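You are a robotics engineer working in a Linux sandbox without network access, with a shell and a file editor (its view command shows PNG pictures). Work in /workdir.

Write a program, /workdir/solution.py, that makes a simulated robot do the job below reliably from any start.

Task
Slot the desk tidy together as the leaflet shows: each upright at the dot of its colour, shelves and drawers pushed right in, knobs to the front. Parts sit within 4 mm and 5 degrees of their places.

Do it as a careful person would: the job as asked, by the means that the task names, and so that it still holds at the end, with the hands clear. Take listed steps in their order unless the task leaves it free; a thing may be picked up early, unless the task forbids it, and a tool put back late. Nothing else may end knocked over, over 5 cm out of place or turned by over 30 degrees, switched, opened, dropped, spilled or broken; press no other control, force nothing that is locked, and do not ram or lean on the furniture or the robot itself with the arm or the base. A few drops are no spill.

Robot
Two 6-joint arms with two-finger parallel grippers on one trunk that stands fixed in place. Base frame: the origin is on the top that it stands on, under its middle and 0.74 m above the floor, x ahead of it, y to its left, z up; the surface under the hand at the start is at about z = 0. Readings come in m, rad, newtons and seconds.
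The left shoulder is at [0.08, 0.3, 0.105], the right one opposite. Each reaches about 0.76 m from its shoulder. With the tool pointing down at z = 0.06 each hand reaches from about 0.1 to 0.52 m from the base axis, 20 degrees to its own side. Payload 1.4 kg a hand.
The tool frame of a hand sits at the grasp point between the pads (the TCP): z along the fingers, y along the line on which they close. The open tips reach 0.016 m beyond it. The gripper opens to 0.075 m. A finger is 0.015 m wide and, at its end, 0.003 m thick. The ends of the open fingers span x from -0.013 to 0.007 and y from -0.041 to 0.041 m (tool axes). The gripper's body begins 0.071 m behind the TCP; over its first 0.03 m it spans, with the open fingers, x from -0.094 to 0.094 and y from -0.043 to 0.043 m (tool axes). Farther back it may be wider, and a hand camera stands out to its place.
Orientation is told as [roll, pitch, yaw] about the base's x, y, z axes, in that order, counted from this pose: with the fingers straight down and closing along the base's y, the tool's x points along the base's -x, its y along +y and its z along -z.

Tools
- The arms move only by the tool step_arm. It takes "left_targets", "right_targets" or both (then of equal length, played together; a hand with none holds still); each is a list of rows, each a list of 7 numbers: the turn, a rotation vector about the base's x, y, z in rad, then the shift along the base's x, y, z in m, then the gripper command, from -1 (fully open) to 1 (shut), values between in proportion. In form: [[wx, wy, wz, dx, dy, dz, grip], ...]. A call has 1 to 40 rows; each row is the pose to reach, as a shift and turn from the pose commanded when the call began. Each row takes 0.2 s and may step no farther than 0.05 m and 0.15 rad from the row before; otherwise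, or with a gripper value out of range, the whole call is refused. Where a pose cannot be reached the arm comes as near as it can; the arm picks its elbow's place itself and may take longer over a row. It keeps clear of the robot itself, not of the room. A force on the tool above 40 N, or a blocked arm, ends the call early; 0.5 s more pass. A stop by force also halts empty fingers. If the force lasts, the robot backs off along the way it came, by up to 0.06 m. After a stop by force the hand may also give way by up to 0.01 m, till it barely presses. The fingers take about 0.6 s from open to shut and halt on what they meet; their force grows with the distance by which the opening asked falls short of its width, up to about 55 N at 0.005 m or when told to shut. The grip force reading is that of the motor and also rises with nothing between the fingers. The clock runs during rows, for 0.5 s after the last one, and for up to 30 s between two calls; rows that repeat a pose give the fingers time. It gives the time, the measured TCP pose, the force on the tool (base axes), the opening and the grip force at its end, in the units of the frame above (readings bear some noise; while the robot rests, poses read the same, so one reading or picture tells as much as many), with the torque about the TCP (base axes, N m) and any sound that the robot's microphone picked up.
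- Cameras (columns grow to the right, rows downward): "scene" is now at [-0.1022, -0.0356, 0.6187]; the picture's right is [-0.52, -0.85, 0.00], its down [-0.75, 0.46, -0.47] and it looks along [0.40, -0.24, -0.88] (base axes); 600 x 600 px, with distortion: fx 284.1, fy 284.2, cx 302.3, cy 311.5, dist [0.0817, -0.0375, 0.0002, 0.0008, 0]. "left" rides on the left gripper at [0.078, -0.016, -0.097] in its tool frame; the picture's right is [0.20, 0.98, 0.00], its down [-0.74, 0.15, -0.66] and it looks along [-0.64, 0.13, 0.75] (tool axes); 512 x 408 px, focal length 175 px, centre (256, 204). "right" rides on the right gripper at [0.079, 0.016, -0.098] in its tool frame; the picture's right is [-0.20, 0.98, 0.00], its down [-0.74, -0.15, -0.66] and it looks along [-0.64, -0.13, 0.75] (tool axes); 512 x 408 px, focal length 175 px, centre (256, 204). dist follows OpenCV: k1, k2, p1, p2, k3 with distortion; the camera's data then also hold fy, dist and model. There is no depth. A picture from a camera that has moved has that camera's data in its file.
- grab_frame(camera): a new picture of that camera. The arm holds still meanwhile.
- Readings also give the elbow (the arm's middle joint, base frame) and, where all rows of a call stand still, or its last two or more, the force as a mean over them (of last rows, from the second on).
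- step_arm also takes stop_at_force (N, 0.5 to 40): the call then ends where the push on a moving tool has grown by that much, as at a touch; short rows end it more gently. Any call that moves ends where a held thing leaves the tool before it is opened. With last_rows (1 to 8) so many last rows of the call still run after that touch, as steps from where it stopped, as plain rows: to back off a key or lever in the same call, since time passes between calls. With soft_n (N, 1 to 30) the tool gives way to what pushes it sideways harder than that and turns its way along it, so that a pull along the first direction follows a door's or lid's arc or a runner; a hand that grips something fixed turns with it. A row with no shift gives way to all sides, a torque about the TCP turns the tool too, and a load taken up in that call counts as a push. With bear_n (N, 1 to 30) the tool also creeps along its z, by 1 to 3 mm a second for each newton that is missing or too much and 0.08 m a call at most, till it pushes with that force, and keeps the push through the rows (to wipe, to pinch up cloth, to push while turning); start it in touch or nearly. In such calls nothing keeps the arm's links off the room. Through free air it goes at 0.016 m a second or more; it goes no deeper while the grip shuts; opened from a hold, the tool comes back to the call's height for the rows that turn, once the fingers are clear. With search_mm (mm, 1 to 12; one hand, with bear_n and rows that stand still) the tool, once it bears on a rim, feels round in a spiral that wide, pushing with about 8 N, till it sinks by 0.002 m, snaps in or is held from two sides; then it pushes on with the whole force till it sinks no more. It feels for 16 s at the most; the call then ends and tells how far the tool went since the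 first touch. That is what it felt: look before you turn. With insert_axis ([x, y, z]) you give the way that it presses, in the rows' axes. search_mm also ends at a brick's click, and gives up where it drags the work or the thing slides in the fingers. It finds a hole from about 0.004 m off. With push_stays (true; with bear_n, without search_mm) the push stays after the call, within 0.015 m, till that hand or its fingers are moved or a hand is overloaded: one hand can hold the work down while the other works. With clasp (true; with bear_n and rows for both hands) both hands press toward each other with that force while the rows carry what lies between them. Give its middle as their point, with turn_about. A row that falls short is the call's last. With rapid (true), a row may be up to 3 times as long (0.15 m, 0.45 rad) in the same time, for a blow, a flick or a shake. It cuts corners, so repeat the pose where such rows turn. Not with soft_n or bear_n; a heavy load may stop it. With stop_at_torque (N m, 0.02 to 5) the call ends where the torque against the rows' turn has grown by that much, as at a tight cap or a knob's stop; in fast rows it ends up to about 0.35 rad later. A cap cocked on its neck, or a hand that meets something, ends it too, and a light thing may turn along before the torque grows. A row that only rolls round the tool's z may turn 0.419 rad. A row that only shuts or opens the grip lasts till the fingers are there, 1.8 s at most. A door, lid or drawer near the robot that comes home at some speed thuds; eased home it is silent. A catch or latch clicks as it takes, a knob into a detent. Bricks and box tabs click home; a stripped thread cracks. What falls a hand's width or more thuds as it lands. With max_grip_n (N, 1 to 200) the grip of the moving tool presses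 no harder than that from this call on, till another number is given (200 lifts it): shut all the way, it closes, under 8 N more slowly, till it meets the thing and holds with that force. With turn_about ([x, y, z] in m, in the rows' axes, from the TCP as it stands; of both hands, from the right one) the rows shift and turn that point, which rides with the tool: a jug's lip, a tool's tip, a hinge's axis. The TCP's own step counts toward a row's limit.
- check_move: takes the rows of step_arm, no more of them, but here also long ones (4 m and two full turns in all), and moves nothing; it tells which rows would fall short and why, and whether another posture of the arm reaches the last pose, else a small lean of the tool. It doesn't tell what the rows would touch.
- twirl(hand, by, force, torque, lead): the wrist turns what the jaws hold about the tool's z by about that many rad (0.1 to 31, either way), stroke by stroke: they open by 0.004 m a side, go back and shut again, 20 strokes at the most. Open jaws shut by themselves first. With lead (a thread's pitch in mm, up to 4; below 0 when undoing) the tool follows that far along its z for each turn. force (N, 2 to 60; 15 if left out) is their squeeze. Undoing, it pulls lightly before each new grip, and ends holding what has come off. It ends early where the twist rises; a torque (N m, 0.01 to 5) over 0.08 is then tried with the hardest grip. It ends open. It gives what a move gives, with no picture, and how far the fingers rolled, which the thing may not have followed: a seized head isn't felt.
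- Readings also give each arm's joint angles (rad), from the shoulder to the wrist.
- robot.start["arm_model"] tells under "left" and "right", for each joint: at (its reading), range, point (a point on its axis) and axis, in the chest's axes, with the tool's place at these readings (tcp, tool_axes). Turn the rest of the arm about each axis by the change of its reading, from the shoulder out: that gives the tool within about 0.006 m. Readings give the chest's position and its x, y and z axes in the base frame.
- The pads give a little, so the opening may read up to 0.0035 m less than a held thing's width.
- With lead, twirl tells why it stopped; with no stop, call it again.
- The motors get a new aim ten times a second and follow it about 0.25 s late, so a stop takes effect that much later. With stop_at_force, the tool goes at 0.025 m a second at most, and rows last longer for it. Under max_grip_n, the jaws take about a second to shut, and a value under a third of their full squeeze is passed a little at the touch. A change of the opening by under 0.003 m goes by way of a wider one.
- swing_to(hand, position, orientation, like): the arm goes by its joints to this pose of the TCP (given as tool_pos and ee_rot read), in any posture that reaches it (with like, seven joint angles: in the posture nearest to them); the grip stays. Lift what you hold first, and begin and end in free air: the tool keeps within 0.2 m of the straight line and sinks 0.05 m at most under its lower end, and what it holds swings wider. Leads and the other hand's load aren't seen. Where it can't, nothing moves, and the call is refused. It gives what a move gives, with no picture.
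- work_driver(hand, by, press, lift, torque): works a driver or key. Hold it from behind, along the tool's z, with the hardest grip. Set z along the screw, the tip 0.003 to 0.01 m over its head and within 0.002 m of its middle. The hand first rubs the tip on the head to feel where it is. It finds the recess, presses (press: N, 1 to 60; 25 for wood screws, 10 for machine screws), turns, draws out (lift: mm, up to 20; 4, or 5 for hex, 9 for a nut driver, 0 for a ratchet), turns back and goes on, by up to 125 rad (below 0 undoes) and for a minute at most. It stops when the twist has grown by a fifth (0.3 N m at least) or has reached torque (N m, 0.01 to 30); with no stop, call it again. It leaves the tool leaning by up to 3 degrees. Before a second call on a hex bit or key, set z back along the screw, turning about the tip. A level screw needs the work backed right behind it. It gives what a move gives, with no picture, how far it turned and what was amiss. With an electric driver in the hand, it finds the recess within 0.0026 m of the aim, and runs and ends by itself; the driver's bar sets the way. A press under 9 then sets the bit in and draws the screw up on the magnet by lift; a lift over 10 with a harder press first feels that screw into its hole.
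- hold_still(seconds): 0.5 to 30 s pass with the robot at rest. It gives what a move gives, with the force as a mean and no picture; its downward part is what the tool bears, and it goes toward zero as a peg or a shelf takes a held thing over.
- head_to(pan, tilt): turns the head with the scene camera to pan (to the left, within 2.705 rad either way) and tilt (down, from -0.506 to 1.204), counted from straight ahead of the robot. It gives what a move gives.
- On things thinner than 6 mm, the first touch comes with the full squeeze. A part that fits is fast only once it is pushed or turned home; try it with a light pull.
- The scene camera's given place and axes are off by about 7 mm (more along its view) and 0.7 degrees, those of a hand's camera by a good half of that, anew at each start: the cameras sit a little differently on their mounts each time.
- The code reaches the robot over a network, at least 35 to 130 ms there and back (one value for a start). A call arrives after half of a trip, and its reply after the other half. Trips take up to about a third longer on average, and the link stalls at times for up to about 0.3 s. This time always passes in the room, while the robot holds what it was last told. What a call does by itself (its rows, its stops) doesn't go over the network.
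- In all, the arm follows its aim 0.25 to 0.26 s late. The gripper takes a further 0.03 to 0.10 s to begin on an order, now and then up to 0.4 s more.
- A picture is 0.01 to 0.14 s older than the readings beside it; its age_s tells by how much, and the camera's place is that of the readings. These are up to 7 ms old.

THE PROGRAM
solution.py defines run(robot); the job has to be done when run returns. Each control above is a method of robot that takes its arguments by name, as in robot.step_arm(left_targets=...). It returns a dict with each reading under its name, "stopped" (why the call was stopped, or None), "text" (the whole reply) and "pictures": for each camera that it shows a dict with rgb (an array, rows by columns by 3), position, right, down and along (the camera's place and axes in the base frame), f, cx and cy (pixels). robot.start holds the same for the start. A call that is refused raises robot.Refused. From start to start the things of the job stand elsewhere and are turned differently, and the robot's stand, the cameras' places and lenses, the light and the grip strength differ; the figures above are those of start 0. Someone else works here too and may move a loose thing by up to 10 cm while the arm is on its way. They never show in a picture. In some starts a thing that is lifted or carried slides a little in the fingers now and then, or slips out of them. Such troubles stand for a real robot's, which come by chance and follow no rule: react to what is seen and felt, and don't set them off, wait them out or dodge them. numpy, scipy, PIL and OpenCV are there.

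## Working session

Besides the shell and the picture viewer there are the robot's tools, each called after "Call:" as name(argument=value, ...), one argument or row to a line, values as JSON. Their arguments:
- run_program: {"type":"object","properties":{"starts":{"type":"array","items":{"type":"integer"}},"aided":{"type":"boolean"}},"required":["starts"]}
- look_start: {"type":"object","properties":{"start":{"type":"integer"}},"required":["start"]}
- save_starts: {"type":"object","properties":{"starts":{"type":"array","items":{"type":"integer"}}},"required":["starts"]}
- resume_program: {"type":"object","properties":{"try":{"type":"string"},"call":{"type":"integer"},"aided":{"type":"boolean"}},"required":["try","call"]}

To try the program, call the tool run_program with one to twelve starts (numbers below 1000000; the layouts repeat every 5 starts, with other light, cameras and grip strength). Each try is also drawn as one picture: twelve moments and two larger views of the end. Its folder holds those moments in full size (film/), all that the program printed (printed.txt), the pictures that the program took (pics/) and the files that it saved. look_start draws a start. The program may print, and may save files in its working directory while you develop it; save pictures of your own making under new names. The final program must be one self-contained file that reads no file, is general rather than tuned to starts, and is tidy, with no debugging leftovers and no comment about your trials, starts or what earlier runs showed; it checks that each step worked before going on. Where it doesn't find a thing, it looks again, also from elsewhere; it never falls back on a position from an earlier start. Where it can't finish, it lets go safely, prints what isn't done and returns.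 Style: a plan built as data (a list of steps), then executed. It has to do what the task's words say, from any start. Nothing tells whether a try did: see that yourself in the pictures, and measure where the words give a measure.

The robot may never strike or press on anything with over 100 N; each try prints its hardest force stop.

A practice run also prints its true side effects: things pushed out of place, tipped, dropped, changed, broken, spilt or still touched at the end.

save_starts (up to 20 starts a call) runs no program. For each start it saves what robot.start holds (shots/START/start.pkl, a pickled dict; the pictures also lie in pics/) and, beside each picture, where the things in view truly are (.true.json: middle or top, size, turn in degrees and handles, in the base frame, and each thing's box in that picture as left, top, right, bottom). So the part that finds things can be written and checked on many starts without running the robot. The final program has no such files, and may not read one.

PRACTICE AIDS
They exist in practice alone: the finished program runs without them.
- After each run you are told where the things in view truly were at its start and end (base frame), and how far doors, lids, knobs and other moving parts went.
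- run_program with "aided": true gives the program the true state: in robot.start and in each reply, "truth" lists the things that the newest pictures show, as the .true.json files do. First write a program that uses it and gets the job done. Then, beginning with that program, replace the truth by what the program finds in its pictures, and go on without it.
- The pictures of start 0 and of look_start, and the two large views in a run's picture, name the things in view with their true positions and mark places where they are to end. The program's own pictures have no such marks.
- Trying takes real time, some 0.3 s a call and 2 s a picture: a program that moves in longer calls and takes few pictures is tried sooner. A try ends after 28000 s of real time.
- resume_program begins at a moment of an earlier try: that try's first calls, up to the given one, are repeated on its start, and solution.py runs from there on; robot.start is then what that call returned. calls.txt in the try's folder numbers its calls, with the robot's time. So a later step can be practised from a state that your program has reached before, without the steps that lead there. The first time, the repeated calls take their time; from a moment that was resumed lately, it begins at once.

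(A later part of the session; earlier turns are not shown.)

```bash
cd /workdir; cat src/m_tuck.py
```

```text
# ---------------------------------------------------------------- fitting a part

class Tuck:
    """Works the held part into its slot, tilted so that one corner goes in first and finds the walls.

    The state tells where that corner is from its place at the mouth (u across, v along, w inward; mm), how the
    part is turned about it (degrees), and how it pushes (N). u and v count toward the walls at that corner.
    """

    def __init__(self, bench, step, corner, offset):
        self.bench, self.hold, self.step, self.kind = bench, bench.hold, step, step.kind
        self.signs = np.array([*corner, 1])
        self.turn_signs = np.array([corner[1], -corner[0], -corner[0] * corner[1]]) * DEG
        self.corner = at(*np.multiply(self.kind.half, corner))
        self.state = dict(u=-self.kind.inset[0], v=offset * corner[1] - self.kind.inset[1], w=-self.kind.run_up,
                          skew=self.kind.tilt[1], tilt=self.kind.tilt[0], yaw=0, push_u=0, push_v=0, push_w=0)

    @property
    def mouth(self):
        return self.bench.base.pose @ self.step.mouth @ self.corner

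    @property
    def measured(self):
        twist = pose_twist(inverse(self.mouth) @ self.hold.part.pose @ self.kind.end @ self.corner)
        return np.r_[twist[:3] * self.signs / MM, twist[3:] / self.turn_signs]

    @property
    def depth(self):
        return self.step.depth_of(inverse(self.bench.base.pose) @ self.hold.part.pose)

    def is_astray(self, slack=0):
        """Whether the leading corner is so far aside that it cannot be in the slot."""
        u, v, w = self.measured[:3]
        return abs(u) > 4.5 + slack or (abs(v) > 6.5 + slack and w > 9)

    def tool(self, values):
        pose = twist_pose(np.r_[values[:3] * self.signs * MM, values[3:6] * self.turn_signs])
        return self.mouth @ pose @ inverse(self.hold.part.seat @ self.kind.end @ self.corner)

    def values(self, **changes):
        return np.array(list({**self.state, **changes}.values()), float)

    def look(self, play):
        """Finds the base and the held part in a new picture; tells whether the base showed."""
        view = self.bench.sight(self.hold.arm, self.bench.base, play)
        check_grip(self.hold)
        if view:
            refit_held(self.bench, self.hold, view)
        return bool(view)

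    def approach(self):
        """Brings the part near its slot, following the base if that has been moved."""
        for _ in range(3):
            expected = self.bench.base.pose
            near = self.values(v=self.state["v"] + self.kind.stand_off, w=self.state["w"] - 12)
            self.bench.reach(self.hold.arm, self.tool(near))
            if not self.look(1):
                break
            if apart(expected, self.bench.base.pose) < 0.03:
                return
        raise Trouble("the base is not under the hand")

    def hover(self):
        arm, lead = self.hold.arm, self.hold.part.seat @ self.kind.end @ self.corner
        for back in (4, 0):
            pose = arm.link.eased(self.tool(self.values(w=self.state["w"] - back)), -0.03)
            arm.settle(pose, lead[:3, 3], (1 + back / 2) * MM)
            if not self.look(1):
                raise Trouble("the base does not show under the hand")
        arm.settle(self.tool(self.values()), lead[:3, 3])
        peek(self, "hover", 1)

    def anchor(self, axes):
        """Takes the corner's place along some axes to be where it is."""
        self.state.update({axis: value for axis, value in zip("uvw", self.measured) if axis in axes})

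    def go(self, rows, at_corner=True, wiggle=(0, 0, 0, 0, 0, 0), **changes):
        """Goes to a changed state in some rows, pushing at the corner or at the middle of the end."""
        path = np.linspace(self.values(), self.values(**changes), rows + 1)
        path[:, :6] += np.sin(np.outer(np.linspace(0, 2 * np.pi, rows + 1), (1, 2, 1, 1, 2, 1))) * wiggle
        self.state.update(changes)
        point = self.hold.part.seat @ self.kind.end @ (self.corner if at_corner else np.eye(4))
        self.hold.arm.press([self.tool(values) for values in path], point[:3, 3],
                            (path[:, 6:] * self.signs) @ self.mouth[:3, :3].T)

    def lifting(self, push_u, push_v):
        """By how many newtons a sideways push at the corner takes it off the mouth, the joints being soft."""
        arm, point = self.hold.arm, (self.hold.part.seat @ self.kind.end @ self.corner)[:3, 3]
        levers = (self.mouth[:3, :3] * self.signs).T @ arm.link.levers(arm.joints, point)
        giving = levers / STIFFNESS @ levers[2]
        return max(-giving[:2] @ (push_u, push_v) / giving[2], 0)

    def straddle(self):
        """Shakes a notched part down over what it has to straddle; tells whether it went."""
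        self.go(2, w=-self.kind.straddle - 2)
        for _ in range(2):
            self.go(12, wiggle=(0, 2, 0, 0, 0, 0), w=self.state["w"] + 4)
            peek(self, "shake")
        self.go(4, w=-2)
        peek(self, "gate")
        return self.measured[2] > -5.5

    def catch(self):
        """Slides the leading corner over the mouth until it meets the slot's side; tells whether it sank in."""
        kind = self.kind
        if kind.backing:
            self.go(4, v=self.state["v"] - kind.backing)
        if kind.straddle and not self.straddle():
            return False
        self.go(2 + int(-self.state["w"] / 2), w=kind.touch[0])
        peek(self, "touch")
        self.go(2, push_w=kind.touch[1])
        for _ in range(2):
            if (short := kind.touch[0] - self.measured[2]) > 3:
                self.go(3, w=self.state["w"] + short - 1.5)
                peek(self, "lower")
        self.go(8, u=0.5, v=0 if kind.weigh else self.state["v"], push_u=1.5, push_v=kind.weigh,
                push_w=kind.touch[1] + self.lifting(1.5, kind.weigh) * (kind.touch[1] > 0))
        peek(self, "slide")
        if self.is_astray(4.5 if kind.straddle else 2):
            return False
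        self.anchor("uvw" if kind.weigh else "uw")
        self.go(6, tilt=1.5, w=self.state["w"] + 4, push_u=0.5, push_v=kind.weigh / 2, push_w=kind.force)
        peek(self, "untilt")
        for _ in range(2):
            if self.measured[2] < 6:
                self.anchor("w")
                self.go(8, wiggle=(0, not kind.tilt[1], 0, 0, 0.5, kind.wiggle), w=self.state["w"] + 4)
                peek(self, "sink")
        return self.measured[2] > 2.5

    def sweep(self):
        """Takes the far corner off the rim and lets the leading one slide to the slot's end."""
        self.anchor("uvw")
        self.go(3, w=max(self.state["w"] - 2.5, 3), skew=self.kind.tilt[1], push_u=0.3, push_w=0)
        peek(self, "lift")
        self.go(8, wiggle=(0, 0, 0, 0, 0, self.kind.wiggle / 2), v=max(self.state["v"], 0) + 1, push_v=1.0)
        peek(self, "sweep")

    def work_in(self):
        """Pushes the part on as deep as it is to be held, rocking it where it sticks."""
        kind, goal, stalls = self.kind, self.hold.depth, 0
        while stalls < 3:
            before = self.depth
            self.anchor("uvw")
            w = min(self.state["w"] + max(3.5, 0.3 * self.state["w"]), goal + 2)
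            skew = kind.tilt[1] * np.interp(w, (4.5, 8, 14), (1, 0.55, 0))
            rock = np.array((0, 0.5 * (skew == 0), 0, 0.3, 0.4, kind.wiggle)) * (0.7 + 0.5 * stalls)
            self.go(8, False, rock, w=w, skew=skew, tilt=0, push_u=0, push_v=0.8 * (skew > 0),
                    push_w=kind.force * (1 + 0.5 * stalls))
            peek(self, "work in")
            if self.depth > goal - 1 or self.is_astray(1.5):
                return
            stalls = stalls + 1 if self.depth < before + 1 else 0

    def enter(self):
        """Tells whether the part went in, and shows in its slot deep enough to be let go."""
        if not self.catch():
            return False
        for _ in range(2):
            if self.kind.tilt[1] and not self.kind.weigh and self.depth < 10:
                self.sweep()
            self.work_in()
            self.look(3)
            peek(self, "check", 0)
            if self.is_astray() or self.measured[2] < 2.5:
                break
            if self.depth > self.kind.least_hold - 3.5:
                return True
        return False

    def back_out(self):
        arm, way = self.hold.arm, max(self.measured[2], 0) + self.kind.run_up + 4
        arm.relax()
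        arm.glide(arm.link.eased(shift(*self.mouth[:3, 2] * -way * MM) @ arm.pose, -0.03), 0.003)
        self.bench.doubt.widen(self.bench.base, (2, 2, 0.7))


def tuck_in(bench, step):
    """Brings the held part to its slot and in, trying other corners as needed, and lets it go."""
    kind, hold = step.kind, bench.hold
    corners = [corner for corner in kind.corners if
               hand_room(hold.arm, bench.base.pose @ step.seat(-kind.run_up - 4, corner) @ inverse(hold.part.seat)) > -0.02]
    tucks = [Tuck(bench, step, *choice) for choice in zip(cycle(corners or kind.corners), kind.offsets)]
    tucks[0].approach()
    for tuck in tucks:
        debug("== tuck", hold.part.name, tucks.index(tuck), tuck.signs)
        try:
            tuck.hover()
            if tuck.enter():
                break
        except Trouble:
            debug("tuck trouble", sys.exc_info()[1])
            check_grip(hold)
        tuck.back_out()
    else:
        hold.arm.shun(hold.arm.link.joints(bench.base.pose @ step.seat(0) @ hold.grip.pose))
        raise Trouble(f"the {hold.part.name} does not go in")
    bench.fitted[step] = hold.part
    release(bench, bench.base, step.seat(min(tuck.depth, kind.depth)))


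def depth_in_picture(bench, view, step):
    """The share that is found of those edges of a fitted part that tell its depth, and the depth that suits best."""
    kind, part, base, found = step.kind, bench.fitted[step], bench.base.pose, [(0.0, 0.0)]
    others = [thing.body for thing in bench.known() if thing is not part]
    onward = shift(*(inverse(view.pose) @ base @ step.mouth)[:3, 2] * MM)
    for start in np.arange(kind.depth, kind.least_hold - 14, -5):
        pose = base @ step.seat(start)
        fit = Fit(view, [(part.shape, pose)], freedom(pose @ kind.end, (0.5, 0.5, 2), (0.8, 0.8, 0.4)), others, 4, ShadedOutline)
        if fit.count:
            telling = fit.outline.weight * np.minimum(np.abs(fit.outline.travel(onward)) / 0.35, 1)
            depth = step.depth_of(inverse(base) @ fit.motion @ pose)
            likelihood = np.interp(abs(depth - step.depth_of(part.seat)), (3, 5, 10, 16), (0.04, 0, 0, -0.1))
            found.append((fit.match @ telling / (telling.sum() + 2) + likelihood, depth))
    keep("depth", view, [(part.shape, base @ step.home)], others)
    debug("seen", part.name, "believed", round(step.depth_of(part.seat) - kind.depth, 1), [(round(q, 2), round(d - kind.depth, 1)) for q, d in sorted(found)[:-5:-1]])
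    return max(found)


def measure_depth(bench, step, first_view):
    """Looks from the front how deep a fitted part sits, from several places if need be."""
    kind, part = step.kind, bench.fitted[step]
    front = bench.viewpoints(apply(part.pose, np.multiply(kind.push_at, MM)), 0, heading(bench.base.pose) + np.pi / 2,
                             15 if kind.slides_level else 40)
    for arm, pose in islice(cycle(islice(front, 3)), first_view, first_view + 3):
        bench.reach(arm, pose)
        view = bench.sight(arm, bench.base)
        quality, depth = depth_in_picture(bench, view, step) if view else (0, 0)
        if quality > 0.33:
            part.seat = step.seat(min(depth, kind.depth))
            return depth
    raise Trouble(f"the {part.name} does not show in the tidy")


def push_on(bench, step, goal, force):
    """Pushes a fitted part toward a depth with shaking fingertips, never far ahead of it; gives the depth they reach."""
    kind, part, base = step.kind, bench.fitted[step], bench.base
    start = step.depth_of(part.seat)
    arm, tool = next(fingertip_pushes(bench, step, part, start, SCANT), (None, None))
    if arm is None:
        raise Trouble(f"the fingers cannot get at the {part.name}")
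    tips = inverse(kind.end) @ tool @ at(z=16)

    def reached():
        return (apply(inverse(base.pose @ step.mouth) @ arm.pose, 16 * MM * Z) - tips[:3, 3])[2] / MM

    arm.set_fingers(0)
    bench.reach(arm, base.pose @ step.seat(start - 12) @ tool)
    bench.sight(arm, base)
    arm.settle(base.pose @ step.seat(start - 5) @ tool, tolerance=1.3 * MM)
    mouth, phase, stalls = base.pose @ step.mouth, np.linspace(0, 2 * np.pi, 9), 0
    while stalls < 2 and (depth := reached()) < goal + 0.5:
        shake = (0.6 + stalls) * np.c_[np.sin(2 * phase), np.sin(phase)]
        poses = [mouth @ at(*place) @ tips @ at(z=-16) for place in np.c_[shake, np.linspace(depth, min(depth + 9, goal), 9)]]
        arm.press(poses, 16 * MM * Z, [mouth[:3, 2] * force] * 9)
        stalls = stalls + 1 if reached() < depth + 2 else 0
        peek_push(bench, arm, step, reached())
    part.seat = step.seat(np.clip(reached(), start, kind.depth))
    bench.doubt.widen(base, (2, 2, 0.7))
    bench.sight(arm, base, 3)
    depth = reached()
    debug("pushed", part.name, round(start - kind.depth, 1), round(depth - kind.depth, 1), arm.force)
    arm.relax()
    arm.glide(arm.link.eased(base.pose @ step.seat(depth - 20) @ tool), 0.005)
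    return depth


def push_home(bench, step):
    """Makes sure that a fitted part is right in, pushing harder as needed.

    Each time that the fingertips get all the way, a picture that shows the part a little short counts for less.
    """
    kind, slack = step.kind, 2.2
    for turn_number, (beyond, force) in enumerate(((-0.5, 0.3), (1, 0.6), (2, 1), (3, 1.5), (4, 2))):
        if measure_depth(bench, step, turn_number) > kind.depth - slack:
            return
        if push_on(bench, step, kind.depth + beyond, force * kind.force) > kind.depth - 1.5:
            slack += 5
    raise Trouble(f"the {bench.fitted[step].name} does not go right in")


def fit_part(bench, step):
    bench.glance()
    if step not in bench.fitted:
        if bench.hold is None:
            fetch(bench, step)
        tuck_in(bench, step)
    push_home(bench, step)
    bench.stand_back()


def check_slides(bench, step):
    """Sees that no shelf or drawer has crept out again."""
    for done in FITTINGS:
        if done.kind.slides_level:
            push_home(bench, done)


def right_board(bench, step):
    """Presses the back board's top to the uprights: it leans once the top shelf has been pushed against it."""
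    kind, top_shelf = step.kind, [done for done in FITTINGS if done.kind is SHELF][-1]
    board = bench.fitted[step] = bench.things["back board"]
    for turn_number in range(3):
        board.seat = step.seat(kind.depth - 4)
        push_on(bench, step, kind.depth + turn_number, kind.force / 2)
        board.seat = step.home
        if measure_depth(bench, top_shelf, turn_number) < SHELF.depth + 2.7:
            return bench.stand_back()
    raise Trouble("the back board stays leaning")
```

```bash
cd /workdir; cat src/e_kin.py src/f_room.py
```

```text
# ---------------------------------------------------------------- the arm's geometry

JOINT_RANGE = np.array([[-2.583, -1.536, 0.035, -1.536, 0.035, -2.06], [3.019, 2.06, 3.054, 1.536, 3.107, 2.06]])
JOINT_LEVER = np.array([0.4, 0.45, 0.4, 0.28, 0.22, 0.12])
TOOL_DOWN = np.diag([-1.0, 1.0, -1.0])
UPPER_ARM, FOREARM, WRIST_DROP = 0.264, np.array([0.245, 0.0, 0.06]), 0.074
TOOL_FROM_WRIST = np.array([0.044, 0.0, 0.1662])
HAND_WEIGHT_AT = np.array([-0.056, 0.0, -0.107, 1.0])
FRICTION = np.array([3.5, 8.1, 8.4, 11.1, 9.7, 9.5]) * 1e-3
FRICTION_PER_LEVER = np.array([0, 23.5, 23.5, 42, 42, 42]) * 1e-3
STIFFNESS = np.array([80, 80, 80, 10, 10, 10.0])
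HOME = np.array([0.02, 0.43, 1.33, 1.39, 1.57, 0.02])
COLUMN = Hull(np.r_[grid((-90, 55), (-55, 55), (-105, 35)), grid([85], (-25, 25), (-105, -5))] * MM)


def about(axis, angles):
    """Rotation matrices about one of the three axes."""
    first, second = (axis + 1) % 3, (axis + 2) % 3
    matrix = np.zeros(np.shape(angles) + (3, 3))
    matrix[..., axis, axis] = 1
    matrix[..., first, first] = matrix[..., second, second] = np.cos(angles)
    matrix[..., second, first] = np.sin(angles)
    matrix[..., first, second] = -np.sin(angles)
    return matrix


class Linkage:
    """Six joint readings to a tool pose and back, for one or many at a time.

    The joints truly stand off their readings by offsets. The tool's place is read about right in the HOME
    posture all the same, so the foot shifts to make up for them there.
    """

    def __init__(self, hand):
        self.side = 1 if hand == "left" else -1
        self.foot, self.offsets = np.array([0.06, 0.3 * self.side, 0.105]), np.zeros(6)

    @property
    def column(self):
        return COLUMN, shift(*self.foot)

    def correct(self, amounts):
        """Adds to the offsets (six amounts, degrees) and to the tool's misplacement at HOME (three, mm)."""
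        before = self.pose(HOME)
        self.offsets = self.offsets + amounts[:6] * DEG
        self.foot = self.foot + (before - self.pose(HOME))[:3, 3] + amounts[6:] * MM

    def corrections(self, joints):
        """How the hand moves for each amount of a correction (columns)."""
        twists, at_home = self.twists(joints), self.twists(HOME)
        twists[:3] -= at_home[:3] + cross(at_home[3:].T, self.pose(HOME)[:3, 3]).T
        return np.c_[twists * DEG, np.eye(6, 3) * MM]

    def unfold(self, joints):
        """The tool's pose, and the places of the shoulder, the elbow and the two wrist joints."""
        q = np.moveaxis(joints + self.offsets, -1, 0)
        swung = about(2, -self.side * q[0])
        wrist = swung @ about(1, q[1] + q[2] + q[3] - np.pi)
        places = [self.foot + 0.02 * swung[..., 0]]
        places.append(places[-1] + UPPER_ARM * (swung @ about(1, q[1]))[..., 2])
        places.append(places[-1] + swung @ about(1, q[1] + q[2] - np.pi / 2) @ FOREARM)
        places.append(places[-1] - WRIST_DROP * wrist[..., 2])
        pose = np.zeros(q.shape[1:] + (4, 4))
        pose[..., :3, :3] = wrist @ about(0, self.side * (q[4] - np.pi / 2)) @ about(2, self.side * q[5]) @ TOOL_DOWN
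        pose[..., :3, 3] = places[-1] + pose[..., :3, :3] @ TOOL_FROM_WRIST
        pose[..., 3, 3] = 1
        return pose, np.stack(places, axis=-2)

    def pose(self, joints):
        return self.unfold(joints)[0]

    def twists(self, joints):
        """How the hand moves for a small turn of each joint (columns)."""
        change = (self.pose(joints + 1e-6 * np.eye(6)) @ inverse(self.pose(joints)) - np.eye(4)) / 1e-6
        return change[:, [0, 1, 2, 2, 0, 1], [3, 3, 3, 1, 2, 0]].T

    def levers(self, joints, point):
        """How a point of the tool moves for a small turn of each joint (columns)."""
        twists = self.twists(joints)
        return twists[:3] + cross(twists[3:].T, apply(self.pose(joints), point)).T

    def friction(self, joints):
        """By how much each joint's command has to lead it: the more, the more of the arm's weight it bears."""
        poses, places = self.unfold(joints + 1e-6 * np.eye(7, 6))
        heights = poses[:, 2] @ HAND_WEIGHT_AT + 1.1 * places[:, 1, 2]
        return FRICTION + FRICTION_PER_LEVER * np.abs(heights[:6] - heights[6]) / 1e-6

    def joints(self, pose):
        """The joint readings at a pose; not-a-number where the arm is too short."""
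        wrist = pose[..., :3, 3] - pose[..., :3, :3] @ TOOL_FROM_WRIST - self.foot
        swing = np.arctan2(wrist[..., 1], wrist[..., 0])
        local = about(2, -swing) @ pose[..., :3, :3] @ TOOL_DOWN
        pitch = np.arctan2(local[..., 0, 2], local[..., 2, 2])
        out = norm(wrist[..., :2]) - 0.02 + WRIST_DROP * np.sin(pitch)
        up = wrist[..., 2] + WRIST_DROP * np.cos(pitch)
        span, lower = np.hypot(out, up), norm(FOREARM)
        with np.errstate(invalid="ignore"):
            shoulder = np.arctan2(out, up) - np.arccos((UPPER_ARM ** 2 + span ** 2 - lower ** 2) / (2 * UPPER_ARM * span))
            elbow = np.arccos((span ** 2 - UPPER_ARM ** 2 - lower ** 2) / (2 * UPPER_ARM * lower))
        elbow = elbow + np.arctan2(FOREARM[2], FOREARM[0])
        return np.stack([-self.side * swing, shoulder, elbow, pitch + np.pi - shoulder - elbow,
                         np.pi / 2 - self.side * np.arcsin(np.clip(local[..., 1, 2], -1, 1)),
                         self.side * np.arctan2(local[..., 1, 0], local[..., 1, 1])], axis=-1) - self.offsets

    def eased(self, pose, room=0.06):
        """The pose, leaned outward about its tool point as little as gives the joints some room."""
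        outward = (pose[:3, 3] - self.foot) * (1, 1, 0)
        axis = cross(outward, Z) / norm(outward)
        poses = np.array([frame(turn(axis * lean * DEG) @ pose[:3, :3], pose[:3, 3]) for lean in range(21)])
        return poses[np.argmax(np.minimum(leeway(self.joints(poses)), room))]


def leeway(joints):
    """How far the nearest joint is from the end of its travel or the arm from full stretch, in rad."""
    room = np.minimum(joints - JOINT_RANGE[0], JOINT_RANGE[1] - joints)
    room[..., 2] = np.minimum(room[..., 2], joints[..., 2] - 0.5)
    return np.nan_to_num(room.min(-1), nan=-1.0)


# ---------------------------------------------------------------- the things on the table, and ways round them

class Thing:
    """Something that stands on the table, sits in another thing or is held by an arm.

    seat is its pose in its carrier, or as the last picture showed it; place is the best guess from all
    pictures of where it stands on the table.
    """

    def __init__(self, name, shape):
        self.name, self.shape = name, shape
        self.carrier, self.seat, self.place = None, None, None

    def put(self, carrier, seat):
        self.carrier, self.seat = carrier, seat
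        self.place = flattened(seat) if carrier is None else None

    def correct(self, amounts):
        if self.place is not None:
            self.put(None, screw(self.twists @ amounts) @ self.place)

    @property
    def twists(self):
        return freedom(self.place, (1, 1, 0), (0, 0, 1))

    @property
    def pose(self):
        return self.seat if self.carrier is None else self.carrier.pose @ self.seat

    @property
    def root(self):
        return self.carrier.root if isinstance(self.carrier, Thing) else self

    @property
    def body(self):
        return self.shape, self.pose

    @property
    def obstacle(self):
        return self.shape.hull, self.pose


def rod(first, last, radius):
    """A hull round a straight stretch."""
    ball = np.r_[np.eye(3), -np.eye(3), grid(*[(-0.6, 0.6)] * 3)] * radius
    return Hull(np.r_[first + ball, last + ball])


LINK_RADIUS, CAMERA_RADIUS, FAR = 0.045, 0.022, 0.04
TRUNK = [rod(0 * Z, 0.04 * Z, 0.06), rod(0.04 * Z, np.array([-0.12, 0, 0.6]), 0.04)]
WALL = Hull(grid((0.72, 0.9), (-1.5, 1.5), (0, 1.5)))
LEAFLET_PROFILE = ((0.505, 0), (0.6, 0.27), (0.8, 0.27), (0.8, 0))


def leaflet_zone(right, left):
    """The room that the leaflet would take along a stretch of the table's back."""
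    return Hull(np.array([(x, y, z) for x, z in LEAFLET_PROFILE for y in (right, left)]))


def leaflet_zones(view):
    """The zones at the table's back where a picture does not show bare wood."""
    ys = np.arange(-1, 1, 0.02)
    wood = view.likeness_at(grid(np.arange(0.55, 0.68, 0.02), ys, [0.0]), view.blind)[:, PAINT_INDEX["table"]]
    covered = np.sort(wood.reshape(-1, len(ys)), axis=0)[-2] < 0.5
    ends = np.flatnonzero(np.diff(np.r_[0, covered, 0])).reshape(-1, 2)
    return [leaflet_zone(ys[first] - 0.05, ys[last - 1] + 0.05) for first, last in ends]


@cache
def gripper_skin(opening_mm):
    """Points all over the fingers and the gripper's body, in the tool's frame."""
    return np.concatenate([Hull(lump).dots((7 if lump[:, 2].min() > -0.07 else 16) * MM)
                           for lump in gripper_lumps(opening_mm * MM)])


def gaps_to(obstacles, points, radius=0):
    """For each of some (hull, pose) pairs: the least distance to each row of points with their radii."""
    gaps, radius = np.full((len(obstacles), len(points)), FAR), np.broadcast_to(radius, points.shape[1])
    by_axis = np.ascontiguousarray(np.moveaxis(points, -1, 0), np.float32)
    reach = (radius + FAR).astype(np.float32)
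    for least, (hull, pose) in zip(gaps, obstacles):
        corners, inside = apply(pose, hull.corners).astype(np.float32), True
        for values, low, high in zip(by_axis, corners.min(0), corners.max(0)):
            inside = inside & (values > low - reach) & (values < high + reach)
        row, point = np.nonzero(inside)
        if len(row):
            np.minimum.at(least, row, hull.distance(apply(inverse(pose), points[row, point])) - radius[point])
    return gaps


class Sweep:
    """How near an arm, with its fingers at some opening and its load, comes to the table and some obstacles."""

    def __init__(self, arm, obstacles, opening, load=()):
        self.link, self.obstacles = arm.link, obstacles
        skin = [gripper_skin(round(opening / MM))] + [apply(seat, shape.hull.dots(12 * MM)) for shape, seat in load]
        stalk = np.linspace(arm.mount[:3, 3], (-0.02, 0, -0.13), 4)
        self.skin = np.concatenate(skin + [stalk])
        self.radius = np.r_[np.zeros(len(self.skin) - 4), [CAMERA_RADIUS] * 4, [LINK_RADIUS] * 13]

    def gaps(self, joints):
        """The distances to each obstacle, the arm's own column and the table (rows), for rows of joint angles."""
        pose, places = self.link.unfold(joints)
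        steps = np.linspace(0, 1, 6)[:, None]
        points = np.concatenate([self.skin @ pose[:, :3, :3].transpose(0, 2, 1) + pose[:, None, :3, 3],
                                 places[:, :1] + steps[1:] * (places[:, 1:2] - places[:, :1]),
                                 places[:, 1:2] + steps * (places[:, 2:3] - places[:, 1:2]),
                                 places[:, 3:], (places[:, 2:3] + places[:, 3:]) / 2], axis=1)
        own = gaps_to([self.link.column], points[:, :len(self.skin)], self.radius[:len(self.skin)])
        return np.vstack([gaps_to(self.obstacles, points, self.radius), own, (points[..., 2] - self.radius).min(1) + 2 * MM])

    def exits(self, joints):
        """Joint angles on straight lines out from a pose: up, and along the gap between the fingers."""
        pose = self.link.pose(joints)
        along = cross(pose[:3, 1], Z)
        poses = [shift(*far * (ahead * along + up * Z)) @ pose @ spin(y=far * lean)
                 for ahead, up in ((0, 1), (1, 0.1), (-1, 0.1), (0.7, 0.7), (-0.7, 0.7))
                 for far in (0.04, 0.1) for lean in (-3, 0, 3)]
        joints = self.link.joints(np.array(poses))
        return joints[leeway(joints) > 0]


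class Route:
    """A search for a way through joint space that keeps a margin, or less from what is near at its ends."""

    def __init__(self, sweep, first, last, margin):
        self.sweep, self.ends, self.margin = sweep, np.array([first, last]), margin
        gaps = sweep.gaps(self.ends)
        self.end_margins = np.minimum(gaps - 3 * MM, gaps / 2)[:, None]
        self.random = np.random.default_rng(0)

    def is_free(self, joints):
        margins = self.end_margins + 0.08 * norm((joints[:, None] - self.ends) * JOINT_LEVER)
        return np.all(self.sweep.gaps(joints) >= np.minimum(margins.min(-1), self.margin), axis=0)

    def joins(self, first, last):
        line = np.linspace(first, last, 2 + int(np.abs(last - first) @ JOINT_LEVER / 0.02))
        return self.is_free(line[2::5]).all() and self.is_free(line).all() if len(line) > 8 else self.is_free(line).all()

    def grow(self, tree):
        """Adds free branches to a tree, which is a list of ways from its root."""
        tips, count = np.array([way[-1] for way in tree]), 24
        chosen = self.random.integers(len(tree))
        line = self.ends[0] + self.random.uniform(0, 1, (count, 1)) * (self.ends[1] - self.ends[0])
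        aims = np.r_[line + self.random.normal((0, -0.3, -0.2, -0.2, 0, 0), (0.4, 0.4, 0.4, 0.6, 0.3, 0.4), (count, 6)),
                     self.sweep.exits(tips[chosen])[::1 if len(tree) == 1 else 2]]
        parents = norm((aims[:, None] - tips) * JOINT_LEVER).argmin(1)
        parents[count:] = chosen
        steps = np.clip(aims, JOINT_RANGE[0] + 0.04, JOINT_RANGE[1] - 0.04) - tips[parents]
        steps *= np.minimum(1, 0.2 / (np.abs(steps) @ JOINT_LEVER + 1e-9))[:, None]
        lines = tips[parents, None] + np.linspace(0.1, 1, 10)[:, None] * steps[:, None]
        reached = self.is_free(lines.reshape(-1, 6)).reshape(-1, 10).cumprod(1).sum(1)
        grown = [tree[parent] + [line[free - 1]] for parent, line, free in zip(parents, lines, reached) if free > 2]
        tree += grown
        return grown

    def shortened(self, way):
        for _ in range(3):
            points = [*np.linspace(way[:-1], way[1:], 3, endpoint=False, axis=1).reshape(-1, 6), way[-1]]
            way, here = [points[0]], 0
            while here < len(points) - 1:
                here = next((k for k in range(len(points) - 1, here + 1, -1) if self.joins(points[here], points[k])), here + 1)
                way.append(points[here])
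            way = way[::-1]
        return way[::-1]

    def corners(self, rounds):
        """The corners of a free way, or None."""
        if self.joins(*self.ends):
            return self.ends
        trees = [[[end]] for end in self.ends]
        for side in islice(cycle((0, 1)), rounds):
            grown, others = self.grow(trees[side]), trees[1 - side]
            tips = np.array([way[-1] for way in others])
            for near in [grown[index] for index in self.random.permutation(len(grown))[:8]]:
                far = others[np.argmin(norm((tips - near[-1]) * JOINT_LEVER) + self.random.uniform(0, 0.15, len(tips)))]
                if self.joins(near[-1], far[-1]):
                    return self.shortened((near + far[::-1])[::1 - 2 * side])
        debug("route failed", self.margin, self.end_margins.min(0), [len(tree) for tree in trees], *self.ends)
        return None
```

```bash
cd /workdir; cat src/g_arm.py src/a_geom.py; cat dev/stub.py dev/stubs.sh dev/rnd.sh
```

```text
# ---------------------------------------------------------------- moving an arm

WIDEST = 0.075


class Trouble(Exception):
    """A step cannot go on as it was meant to."""


class Arm:
    """One arm, steered by its joints. told is the linkage as the robot takes it, link as the pictures teach it.

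    aim is the command, less the arm's sag. way tells in which direction each joint last moved, and
    shunned lists postures that did not work.
    """

    def __init__(self, robot, hand):
        self.robot, self.hand = robot, hand
        self.told, self.link = Linkage(hand), Linkage(hand)
        self.take(robot.start)
        self.aim, self.way = self.joints, np.zeros(6)
        self.width, self.shunned = self.opening, np.empty((0, 6))
        self.given_mount = inverse(self.pose) @ View(robot.start["pictures"][hand]).read
        self.mount, self.calibrated = self.given_mount, False

    def take(self, reply):
        rotation = Rotation.from_euler("xyz", reply[self.hand + "_ee_rot"]).as_matrix() @ TOOL_DOWN
        self.joints = self.told.joints(frame(rotation, reply[self.hand + "_tool_pos"]))
        self.opening = reply[self.hand + "_opening"]
        self.force = np.array(reply[self.hand + "_contact_force"])
        self.reply = reply

    @property
    def pose(self):
        return self.link.pose(self.joints)

    @property
    def camera(self):
        return self.pose @ self.mount

    @property
    def twists(self):
        return self.link.corrections(self.joints)

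    @property
    def give(self):
        """Twists for how far the camera may be bent away from its pose in free air."""
        return np.c_[freedom(self.camera, 0.7, 0.1), self.link.twists(self.joints) * 0.2 * DEG]

    def correct(self, amounts):
        self.link.correct(amounts)

    def shun(self, joints):
        self.shunned = np.vstack([self.shunned, joints])

    def send(self, commands):
        """Plays rows of joint angles; tells whether they all ran."""
        commands = list(np.clip(commands, JOINT_RANGE[0] + 0.005, JOINT_RANGE[1] - 0.005))
        while commands:
            rows = [self.aim]
            while commands and len(rows) <= 40:
                step = pose_twist(inverse(self.told.pose(rows[-1])) @ self.told.pose(commands[0]))
                size = max(norm(step[:3]) / 0.042, norm(step[3:]) / 0.13)
                rows.append(commands.pop(0) if size <= 1 else rows[-1] + (commands[0] - rows[-1]) / np.ceil(size))
            start, *poses = self.told.pose(np.array(rows))
            grip = np.clip(1 - 2 * self.width / WIDEST, -1, 1)
            targets = [[*turn_vector(pose @ inverse(start)), *(pose - start)[:3, 3], grip] for pose in poses]
            try:
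                self.take(self.robot.step_arm(**{self.hand + "_targets": np.array(targets).tolist()}))
            except self.robot.Refused as refusal:
                raise Trouble(f"the {self.hand} arm refuses a move") from refusal
            self.aim = rows[-1]
            trace(self)
            if self.reply["stopped"] or "out of reach" in self.reply["text"]:
                self.shun(self.aim)
                self.aim, self.way = self.joints, np.zeros(6)
            if self.reply["stopped"]:
                return False
        return True

    def follow(self, path):
        """Goes along rows of joint angles, leading each joint by what its friction swallows."""
        commands, before = [], self.joints
        for joints in path:
            onward = (joints - before) * self.way > 0
            moving = onward | (np.abs(joints - before) > 1.2e-3)
            self.way = np.where(moving, np.sign(joints - before), self.way)
            before = np.where(moving, joints, before)
            commands.append(joints + self.way * self.link.friction(joints))
        return self.send(commands + commands[-1:])

    def move(self, path):
        """Follows a path through free air, and learns the sag from where the joints come to rest."""
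        if not self.follow(path):
            raise Trouble(f"the {self.hand} arm was stopped on its way")
        self.aim = np.where(self.way != 0, self.joints + self.way * self.link.friction(self.joints), self.aim)

    def solve(self, poses):
        joints = self.link.joints(np.array(poses))
        if leeway(joints).min() < -0.08:
            raise Trouble(f"the {self.hand} arm cannot reach there")
        return joints

    def straight(self, pose, step=0.008):
        """Joint angles along the straight line to a pose."""
        start = self.pose
        twist = pose_twist(inverse(start) @ pose)
        count = 1 + int(max(norm(twist[:3]), 0.2 * norm(twist[3:])) / step)
        return self.solve([between(start, pose, (k + 1) / count) for k in range(count)])

    def glide(self, pose, step=0.008):
        self.move(self.straight(pose, step))

    def settle(self, pose, point=(0, 0, 0), tolerance=0.9 * MM):
        """In free air: goes straight to a pose and trims the joints until a point of the tool is there; gives the miss."""
        for _ in range(4):
            self.glide(pose)
            miss = max(norm(apply(self.pose, point) - apply(pose, point)),
                       0.12 * norm(turn_vector(inverse(pose) @ self.pose)))
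            debug("  settle", (self.link.joints(pose) - self.joints) * 1000, self.way, round(miss / MM, 2))
            if miss < tolerance:
                break
        return miss

    def press(self, poses, point, forces):
        """In touch: goes on from the first of some poses, the soft joints wound up to push at a point of the tool."""
        path, commands = self.solve(poses), []
        for before, joints, force in zip(path, path[1:], forces[1:]):
            giving = np.linalg.solve(self.link.twists(joints), np.r_[force * 0.3 * MM, 0, 0, 0])
            lead = np.clip((joints - before + giving) / 6e-4, -1, 1) * self.link.friction(joints)
            commands.append(joints + lead + force @ self.link.levers(joints, point) / STIFFNESS)
        self.way = np.zeros(6)
        if not self.send(commands + commands[-1:]):
            raise Trouble(f"the {self.hand} arm was stopped")

    def relax(self):
        self.way = np.zeros(6)
        self.send([self.joints] * 2)

    def set_fingers(self, width):
        if width != self.width:
            self.width = width
            self.send([self.aim] * 3)

    def find_fingers(self, view):
        """Learns from a picture of the open fingers where the camera truly sits."""
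        view.pose = self.given_mount
        fingers = [(Wires(finger_lines(self.hand, self.opening)), np.eye(4))]
        fit = Fit(view, fingers, freedom(view.pose, (3, 3, 5), 0.3), reach=30)
        debug("fingers", self.hand, round(fit.quality, 2), tw(inverse(view.pose) @ inverse(fit.motion) @ view.pose))
        if fit.quality > 0.6:
            self.mount, self.calibrated = inverse(fit.motion) @ self.given_mount, True

    def look(self):
        view = View(self.robot.grab_frame(camera=self.hand)["pictures"][self.hand])
        self.joints = self.told.joints(view.read @ inverse(self.given_mount))
        if not self.calibrated and self.opening > 0.06:
            self.find_fingers(view)
        view.pose = self.camera
        view.blind = view.covered(apply(self.pose, gripper_lumps(self.opening)), 1)
        return view

    def hulls(self):
        pose, places = self.link.unfold(self.joints)
        links = [rod(first, last, LINK_RADIUS) for first, last in zip(places, places[1:])]
        hand = Hull(np.r_[gripper_lumps(self.opening).reshape(-1, 3), self.mount[None, :3, 3] + (0.02, 0, 0)])
        return [(hull, np.eye(4)) for hull in links] + [self.link.column, (hand, pose)]


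class Head:
    """The scene camera, with what the pictures teach about how it sits."""

    def __init__(self, robot, arms):
        self.robot, self.arms = robot, arms
        self.read, self.fix = np.eye(4), np.eye(4)

    @property
    def camera(self):
        return self.read @ self.fix

    @property
    def twists(self):
        return freedom(self.camera, 1, 1)

    @property
    def give(self):
        return freedom(self.camera, 0.7, 0.1)

    def correct(self, amounts):
        self.fix = self.fix @ twist_pose(amounts * np.repeat((MM, DEG), 3))

    def look(self):
        view = View(self.robot.grab_frame(camera="scene")["pictures"]["scene"])
        self.read = view.read
        view.pose = self.camera
        view.blind = view.covered([apply(pose, hull.corners) for arm in self.arms for hull, pose in arm.hulls()], 4)
        return view


from contextlib import contextmanager, suppress
from dataclasses import dataclass, replace
from functools import cache, cached_property, partial
from itertools import cycle, islice, permutations, product

import cv2
import numpy as np
from scipy.spatial import ConvexHull
from scipy.spatial.transform import Rotation

MM = 0.001
DEG = np.pi / 180
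HANDS = ("left", "right")
X, Y, Z = np.eye(3)


# ---------------------------------------------------------------- poses

def turn(vector):
    """Rotation matrix of a rotation vector."""
    return cv2.Rodrigues(np.array(vector, float))[0]


def turn_vector(matrix):
    """Rotation vector of a rotation matrix."""
    return Rotation.from_matrix(matrix[:3, :3]).as_rotvec()


def frame(rotation=None, origin=(0, 0, 0)):
    pose = np.eye(4)
    if rotation is not None:
        pose[:3, :3] = rotation
    pose[:3, 3] = origin
    return pose


def shift(x=0.0, y=0.0, z=0.0):
    return frame(None, (x, y, z))


def spin(x=0.0, y=0.0, z=0.0):
    return frame(turn((x, y, z)))


def inverse(pose):
    return frame(pose[:3, :3].T, -pose[:3, :3].T @ pose[:3, 3])


def apply(pose, points):
    return np.asarray(points) @ pose[:3, :3].T + pose[:3, 3]


def twist_pose(twist):
    """Pose of six numbers: shift, then rotation vector."""
    return frame(turn(twist[3:]), twist[:3])


def pose_twist(pose):
    return np.r_[pose[:3, 3], turn_vector(pose)]


def at(x=0.0, y=0.0, z=0.0):
    """A shift given in mm."""
    return shift(x * MM, y * MM, z * MM)


def on_table(x, y, yaw):
    return frame(turn((0, 0, yaw)), (x, y, 0))


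def heading(pose):
    return np.arctan2(pose[1, 0], pose[0, 0])


def flattened(pose):
    return on_table(*pose[:2, 3], heading(pose))


def apart(first, last):
    """How far two poses are from each other, with a turn counted as the way of a point 0.1 m out."""
    return norm(last[:3, 3] - first[:3, 3]) + 0.1 * norm(turn_vector(inverse(first) @ last))


def between(first, last, share):
    """The pose a share of the way along the straight line from first to last."""
    rotation = turn(share * turn_vector(last[:3, :3] @ first[:3, :3].T)) @ first[:3, :3]
    return frame(rotation, first[:3, 3] + share * (last[:3, 3] - first[:3, 3]))


def grid(*axes):
    """All combinations of the values of some axes, one to a row."""
    return np.stack(np.meshgrid(*axes, indexing="ij"), axis=-1).reshape(-1, len(axes))


def norm(vectors):
    return np.linalg.norm(vectors, axis=-1)


def cross(a, b):
    return np.stack([a[..., 1] * b[..., 2] - a[..., 2] * b[..., 1],
                     a[..., 2] * b[..., 0] - a[..., 0] * b[..., 2],
                     a[..., 0] * b[..., 1] - a[..., 1] * b[..., 0]], axis=-1)


"""kinematic stand-in: python3 stub.py START"""
import sys,pickle,time,os
import types
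mod=types.ModuleType('sol'); sys.modules['sol']=mod; g=mod.__dict__; g['STUB']=1
exec(compile(open(os.environ.get('SOL','/workdir/solution.py')).read(),'/workdir/solution.py','exec'),g); globals().update({k:v for k,v in g.items() if not k.startswith('__')})
BAND=np.array([6,15,15,14,12,12])*1e-3
class Robot:
    class Refused(Exception): pass
    def __init__(s,n):
        s.start=pickle.load(open(f'/workdir/shots/{n}/start.pkl','rb')); s.r=dict(s.start); s.t=0
        s.pose={h:frame(Rotation.from_euler('xyz',s.r[h+'_ee_rot']).as_matrix()@TOOL_DOWN,s.r[h+'_tool_pos']) for h in HANDS}
        s.q={h:Linkage(h).joints(s.pose[h]) for h in HANDS}
        s.mount={h:inverse(s.pose[h])@View(s.start['pictures'][h]).read for h in HANDS}
        s.thick={h:0 for h in HANDS}; s.looks=0; s.w={}; s.calls=0
    def step_arm(s,**k):
        s.calls+=1
        for h in HANDS:
            if h+'_targets' not in k: continue
            rows=np.array(k[h+'_targets']); assert len(rows)<=40 and np.isfinite(rows).all()
            P=s.pose[h]; prev=P
            for r in rows:
                Q=frame(turn(r[:3])@P[:3,:3],P[:3,3]+r[3:6]); d=pose_twist(inverse(prev)@Q); prev=Q
                assert norm(d[:3])<=.05 and norm(d[3:])<=.15,d
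                c=Linkage(h).joints(Q); assert np.isfinite(c).all(); BAND=Linkage(h).friction(c)*1.05; s.q[h]=np.clip(s.q[h],c-BAND,c+BAND)
            s.pose[h]=Q; Q=Linkage(h).pose(s.q[h]); s.t+=.2*len(rows)+.6
            w=(1-r[6])/2*.075
            if w==0 and s.w.setdefault(h,.075)>0:
                s.thick[h]=0; Q0=Q; Q=B[0].arms[HANDS.index(h)].link.pose(s.q[h])
                for t in B[0].known():
                    y=np.arange(-s.w[h]/2,s.w[h]/2,.0002); ins=t.shape.contains(apply(inverse(t.pose)@Q,np.c_[0*y,y,0*y+(.0125 if t.name=='base' else .009)]))
                    if 'upright' in t.name: ins=t.shape.hull.distance(apply(inverse(t.pose)@Q,np.c_[0*y,y,0*y+.009]))<0
                    if 'shelf' in t.name and t.name!='shelf rest': ins=np.any([t.shape.contains(apply(inverse(t.pose)@Q,np.c_[0*y,y,0*y+z])) for z in (.006,.009,.013)],0)
                    if ins.any() and t.name not in ('long holder','short holder','shelf rest'): s.thick[h]=max(s.thick[h],np.ptp(y[ins])-.0005)
            Q=Linkage(h).pose(s.q[h]); s.w[h]=w; s.r.update({h+'_tool_pos':Q[:3,3].tolist(),h+'_ee_rot':Rotation.from_matrix(Q[:3,:3]@TOOL_DOWN).as_euler('xyz').tolist(),h+'_opening':w if w else s.thick[h],'t':s.t})
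        return dict(s.r)
    def grab_frame(s,camera):
        s.looks+=1
        p=dict(s.start['pictures'][camera])
        if camera!='scene':
            C=Linkage(camera).pose(s.q[camera])@s.mount[camera]; p.update(position=C[:3,3],right=C[:3,0],down=C[:3,1],along=C[:3,2])
        return {'pictures':{camera:p}}
    def __getattr__(s,k): return lambda **kw: dict(s.r)
class FakeFit(Fit):
    def __init__(s,view,bodies,twists,others=(),reach=10,traced=None):
        s.amounts=np.zeros(twists.shape[1]); s.motion=np.eye(4); s.quality=.9; s.count=300; s.doubt=twists@twists.T*1e-2
g['Fit']=FakeFit
N=int(sys.argv[1]); B=[]
rng=np.random.default_rng(int(sys.argv[2]) if len(sys.argv)>2 else 0); DY=float(sys.argv[3]) if len(sys.argv)>3 else 0
def random_layout(dy):
    L={k:np.array(v,float) for k,v in LAYOUTS.items()}; kit=g['_kit'](); out={}
    for v in L.values(): v[0,1]+=.4
    cols=[Linkage(h).column for h in HANDS]+[(h,np.eye(4)) for h in TRUNK]
    def free(k,P,m):
        pts=apply(P,kit[k].shape.hull.dots(.01))[None]
        return gaps_to(cols+[(kit[j].shape.hull,p) for j,p in out.items() if j!=k],pts).min()>m and pts[0,:,0].max()<.53
    for k,v in L.items():
        lo,hi=v[:,:2].min(0)-.012,v[:,:2].max(0)+.012
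        for _ in range(999):
            x,y=rng.uniform(lo,hi); P=on_table(x,y+dy,rng.uniform(-122,-55)*DEG)
            if free(k,P,.015): break
        out[k]=P
    if rng.random()<.5:
        k=rng.choice(['base','pink drawer','mint drawer','purple drawer'])
        for _ in range(99):
            a=rng.uniform(0,6.28); d=rng.uniform(.04,.1); P=shift(d*np.cos(a),d*np.sin(a))@out[k]
            if free(k,P,.005): out[k]=P; print('moved',k); break
    print('layout',dy,{k:tw(p)[[0,1,5]].round().tolist() for k,p in out.items()}); return out
RANDOM=random_layout(DY) if 'RND' in os.environ else None
def locate(self,view,root,area,tilt):
    if RANDOM and not B:
        for a in self.arms: a.link.correct(np.r_[rng.normal(size=6)*(.5,.5,.6,2.3,1.5,2.7),0,0,0])
    B[:]=[self]
    if RANDOM: return RANDOM[root.name],.9
    x,y,w=LAYOUTS[root.name][N%5]; e=rng.normal(size=3)*(len(sys.argv)>2)
    return on_table(x+e[0]*.006,y+DY+e[1]*.006,(w+e[2]*6)*DEG)@shift(y=0.006*('drawer' in root.name)),0.9
Bench.locate=locate
def sort_uprights(b,v):
    for c,x in (('green',-57),('red',-19),('blue',19),('yellow',57)): b.things[c+' upright'].seat=at(x)
    return True
def enter(t):
    t.hold.arm.settle(t.tool(t.values(u=0,v=0,skew=0,tilt=0))); t.hold.arm.settle(t.tool(t.values(u=0,v=0,skew=0,tilt=0,w=t.hold.depth))); return True
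Tuck.enter=enter
g['depth_in_picture']=lambda b,v,st:(.9,st.kind.depth if st.kind is PANEL else st.depth_of(b.fitted[st].seat))
g['likely_bearing']=lambda v,G,t:np.zeros(t.shape[1]); g['leaflet_zones']=lambda v:[leaflet_zone(-1,1)]; g['sort_uprights']=sort_uprights; g['keep']=lambda *a:None; g['save_log']=lambda:None
t=time.time(); r=Robot(N); g['run'](r); print('cpu',time.time()-t,'sim',r.t,'looks',r.looks,'calls',r.calls)
#!/bin/bash
cd /workdir/dev
echo "${STARTS:-0 6 2 3 4}" | tr ' ' '\n' | OMP_NUM_THREADS=1 OPENBLAS_NUM_THREADS=1 xargs -P2 -I{} sh -c "python3 stub.py {} $* > /tmp/s{}.txt 2>&1"
for n in ${STARTS:-0 6 2 3 4}; do echo "--- $n: poses tried $(grep -c 'base pose' /tmp/s$n.txt)"; grep "base pose" /tmp/s$n.txt | tail -1 | cut -c1-170; grep -E "Stopped|cpu|Error|File|together|route failed" /tmp/s$n.txt | cut -c1-150 | tail -5; done
#!/bin/bash
# rnd.sh first last : whole job, kinematic, on random layouts
export OMP_NUM_THREADS=1 OPENBLAS_NUM_THREADS=1 RND=1; mkdir -p /tmp/r; cd /workdir/dev; cp ../solution.py /tmp/r/solution.py; export SOL=/tmp/r/solution.py
for s in ${SEEDS:-$(seq $1 $2)}; do if [ $((s%4)) = 0 ]; then echo 0 $s -0.4; else echo 3 $s 0; fi; done | xargs -P${P:-2} -L1 sh -c 'python3 stub.py $0 $1 $2 > /tmp/r/$1.txt 2>&1'
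```

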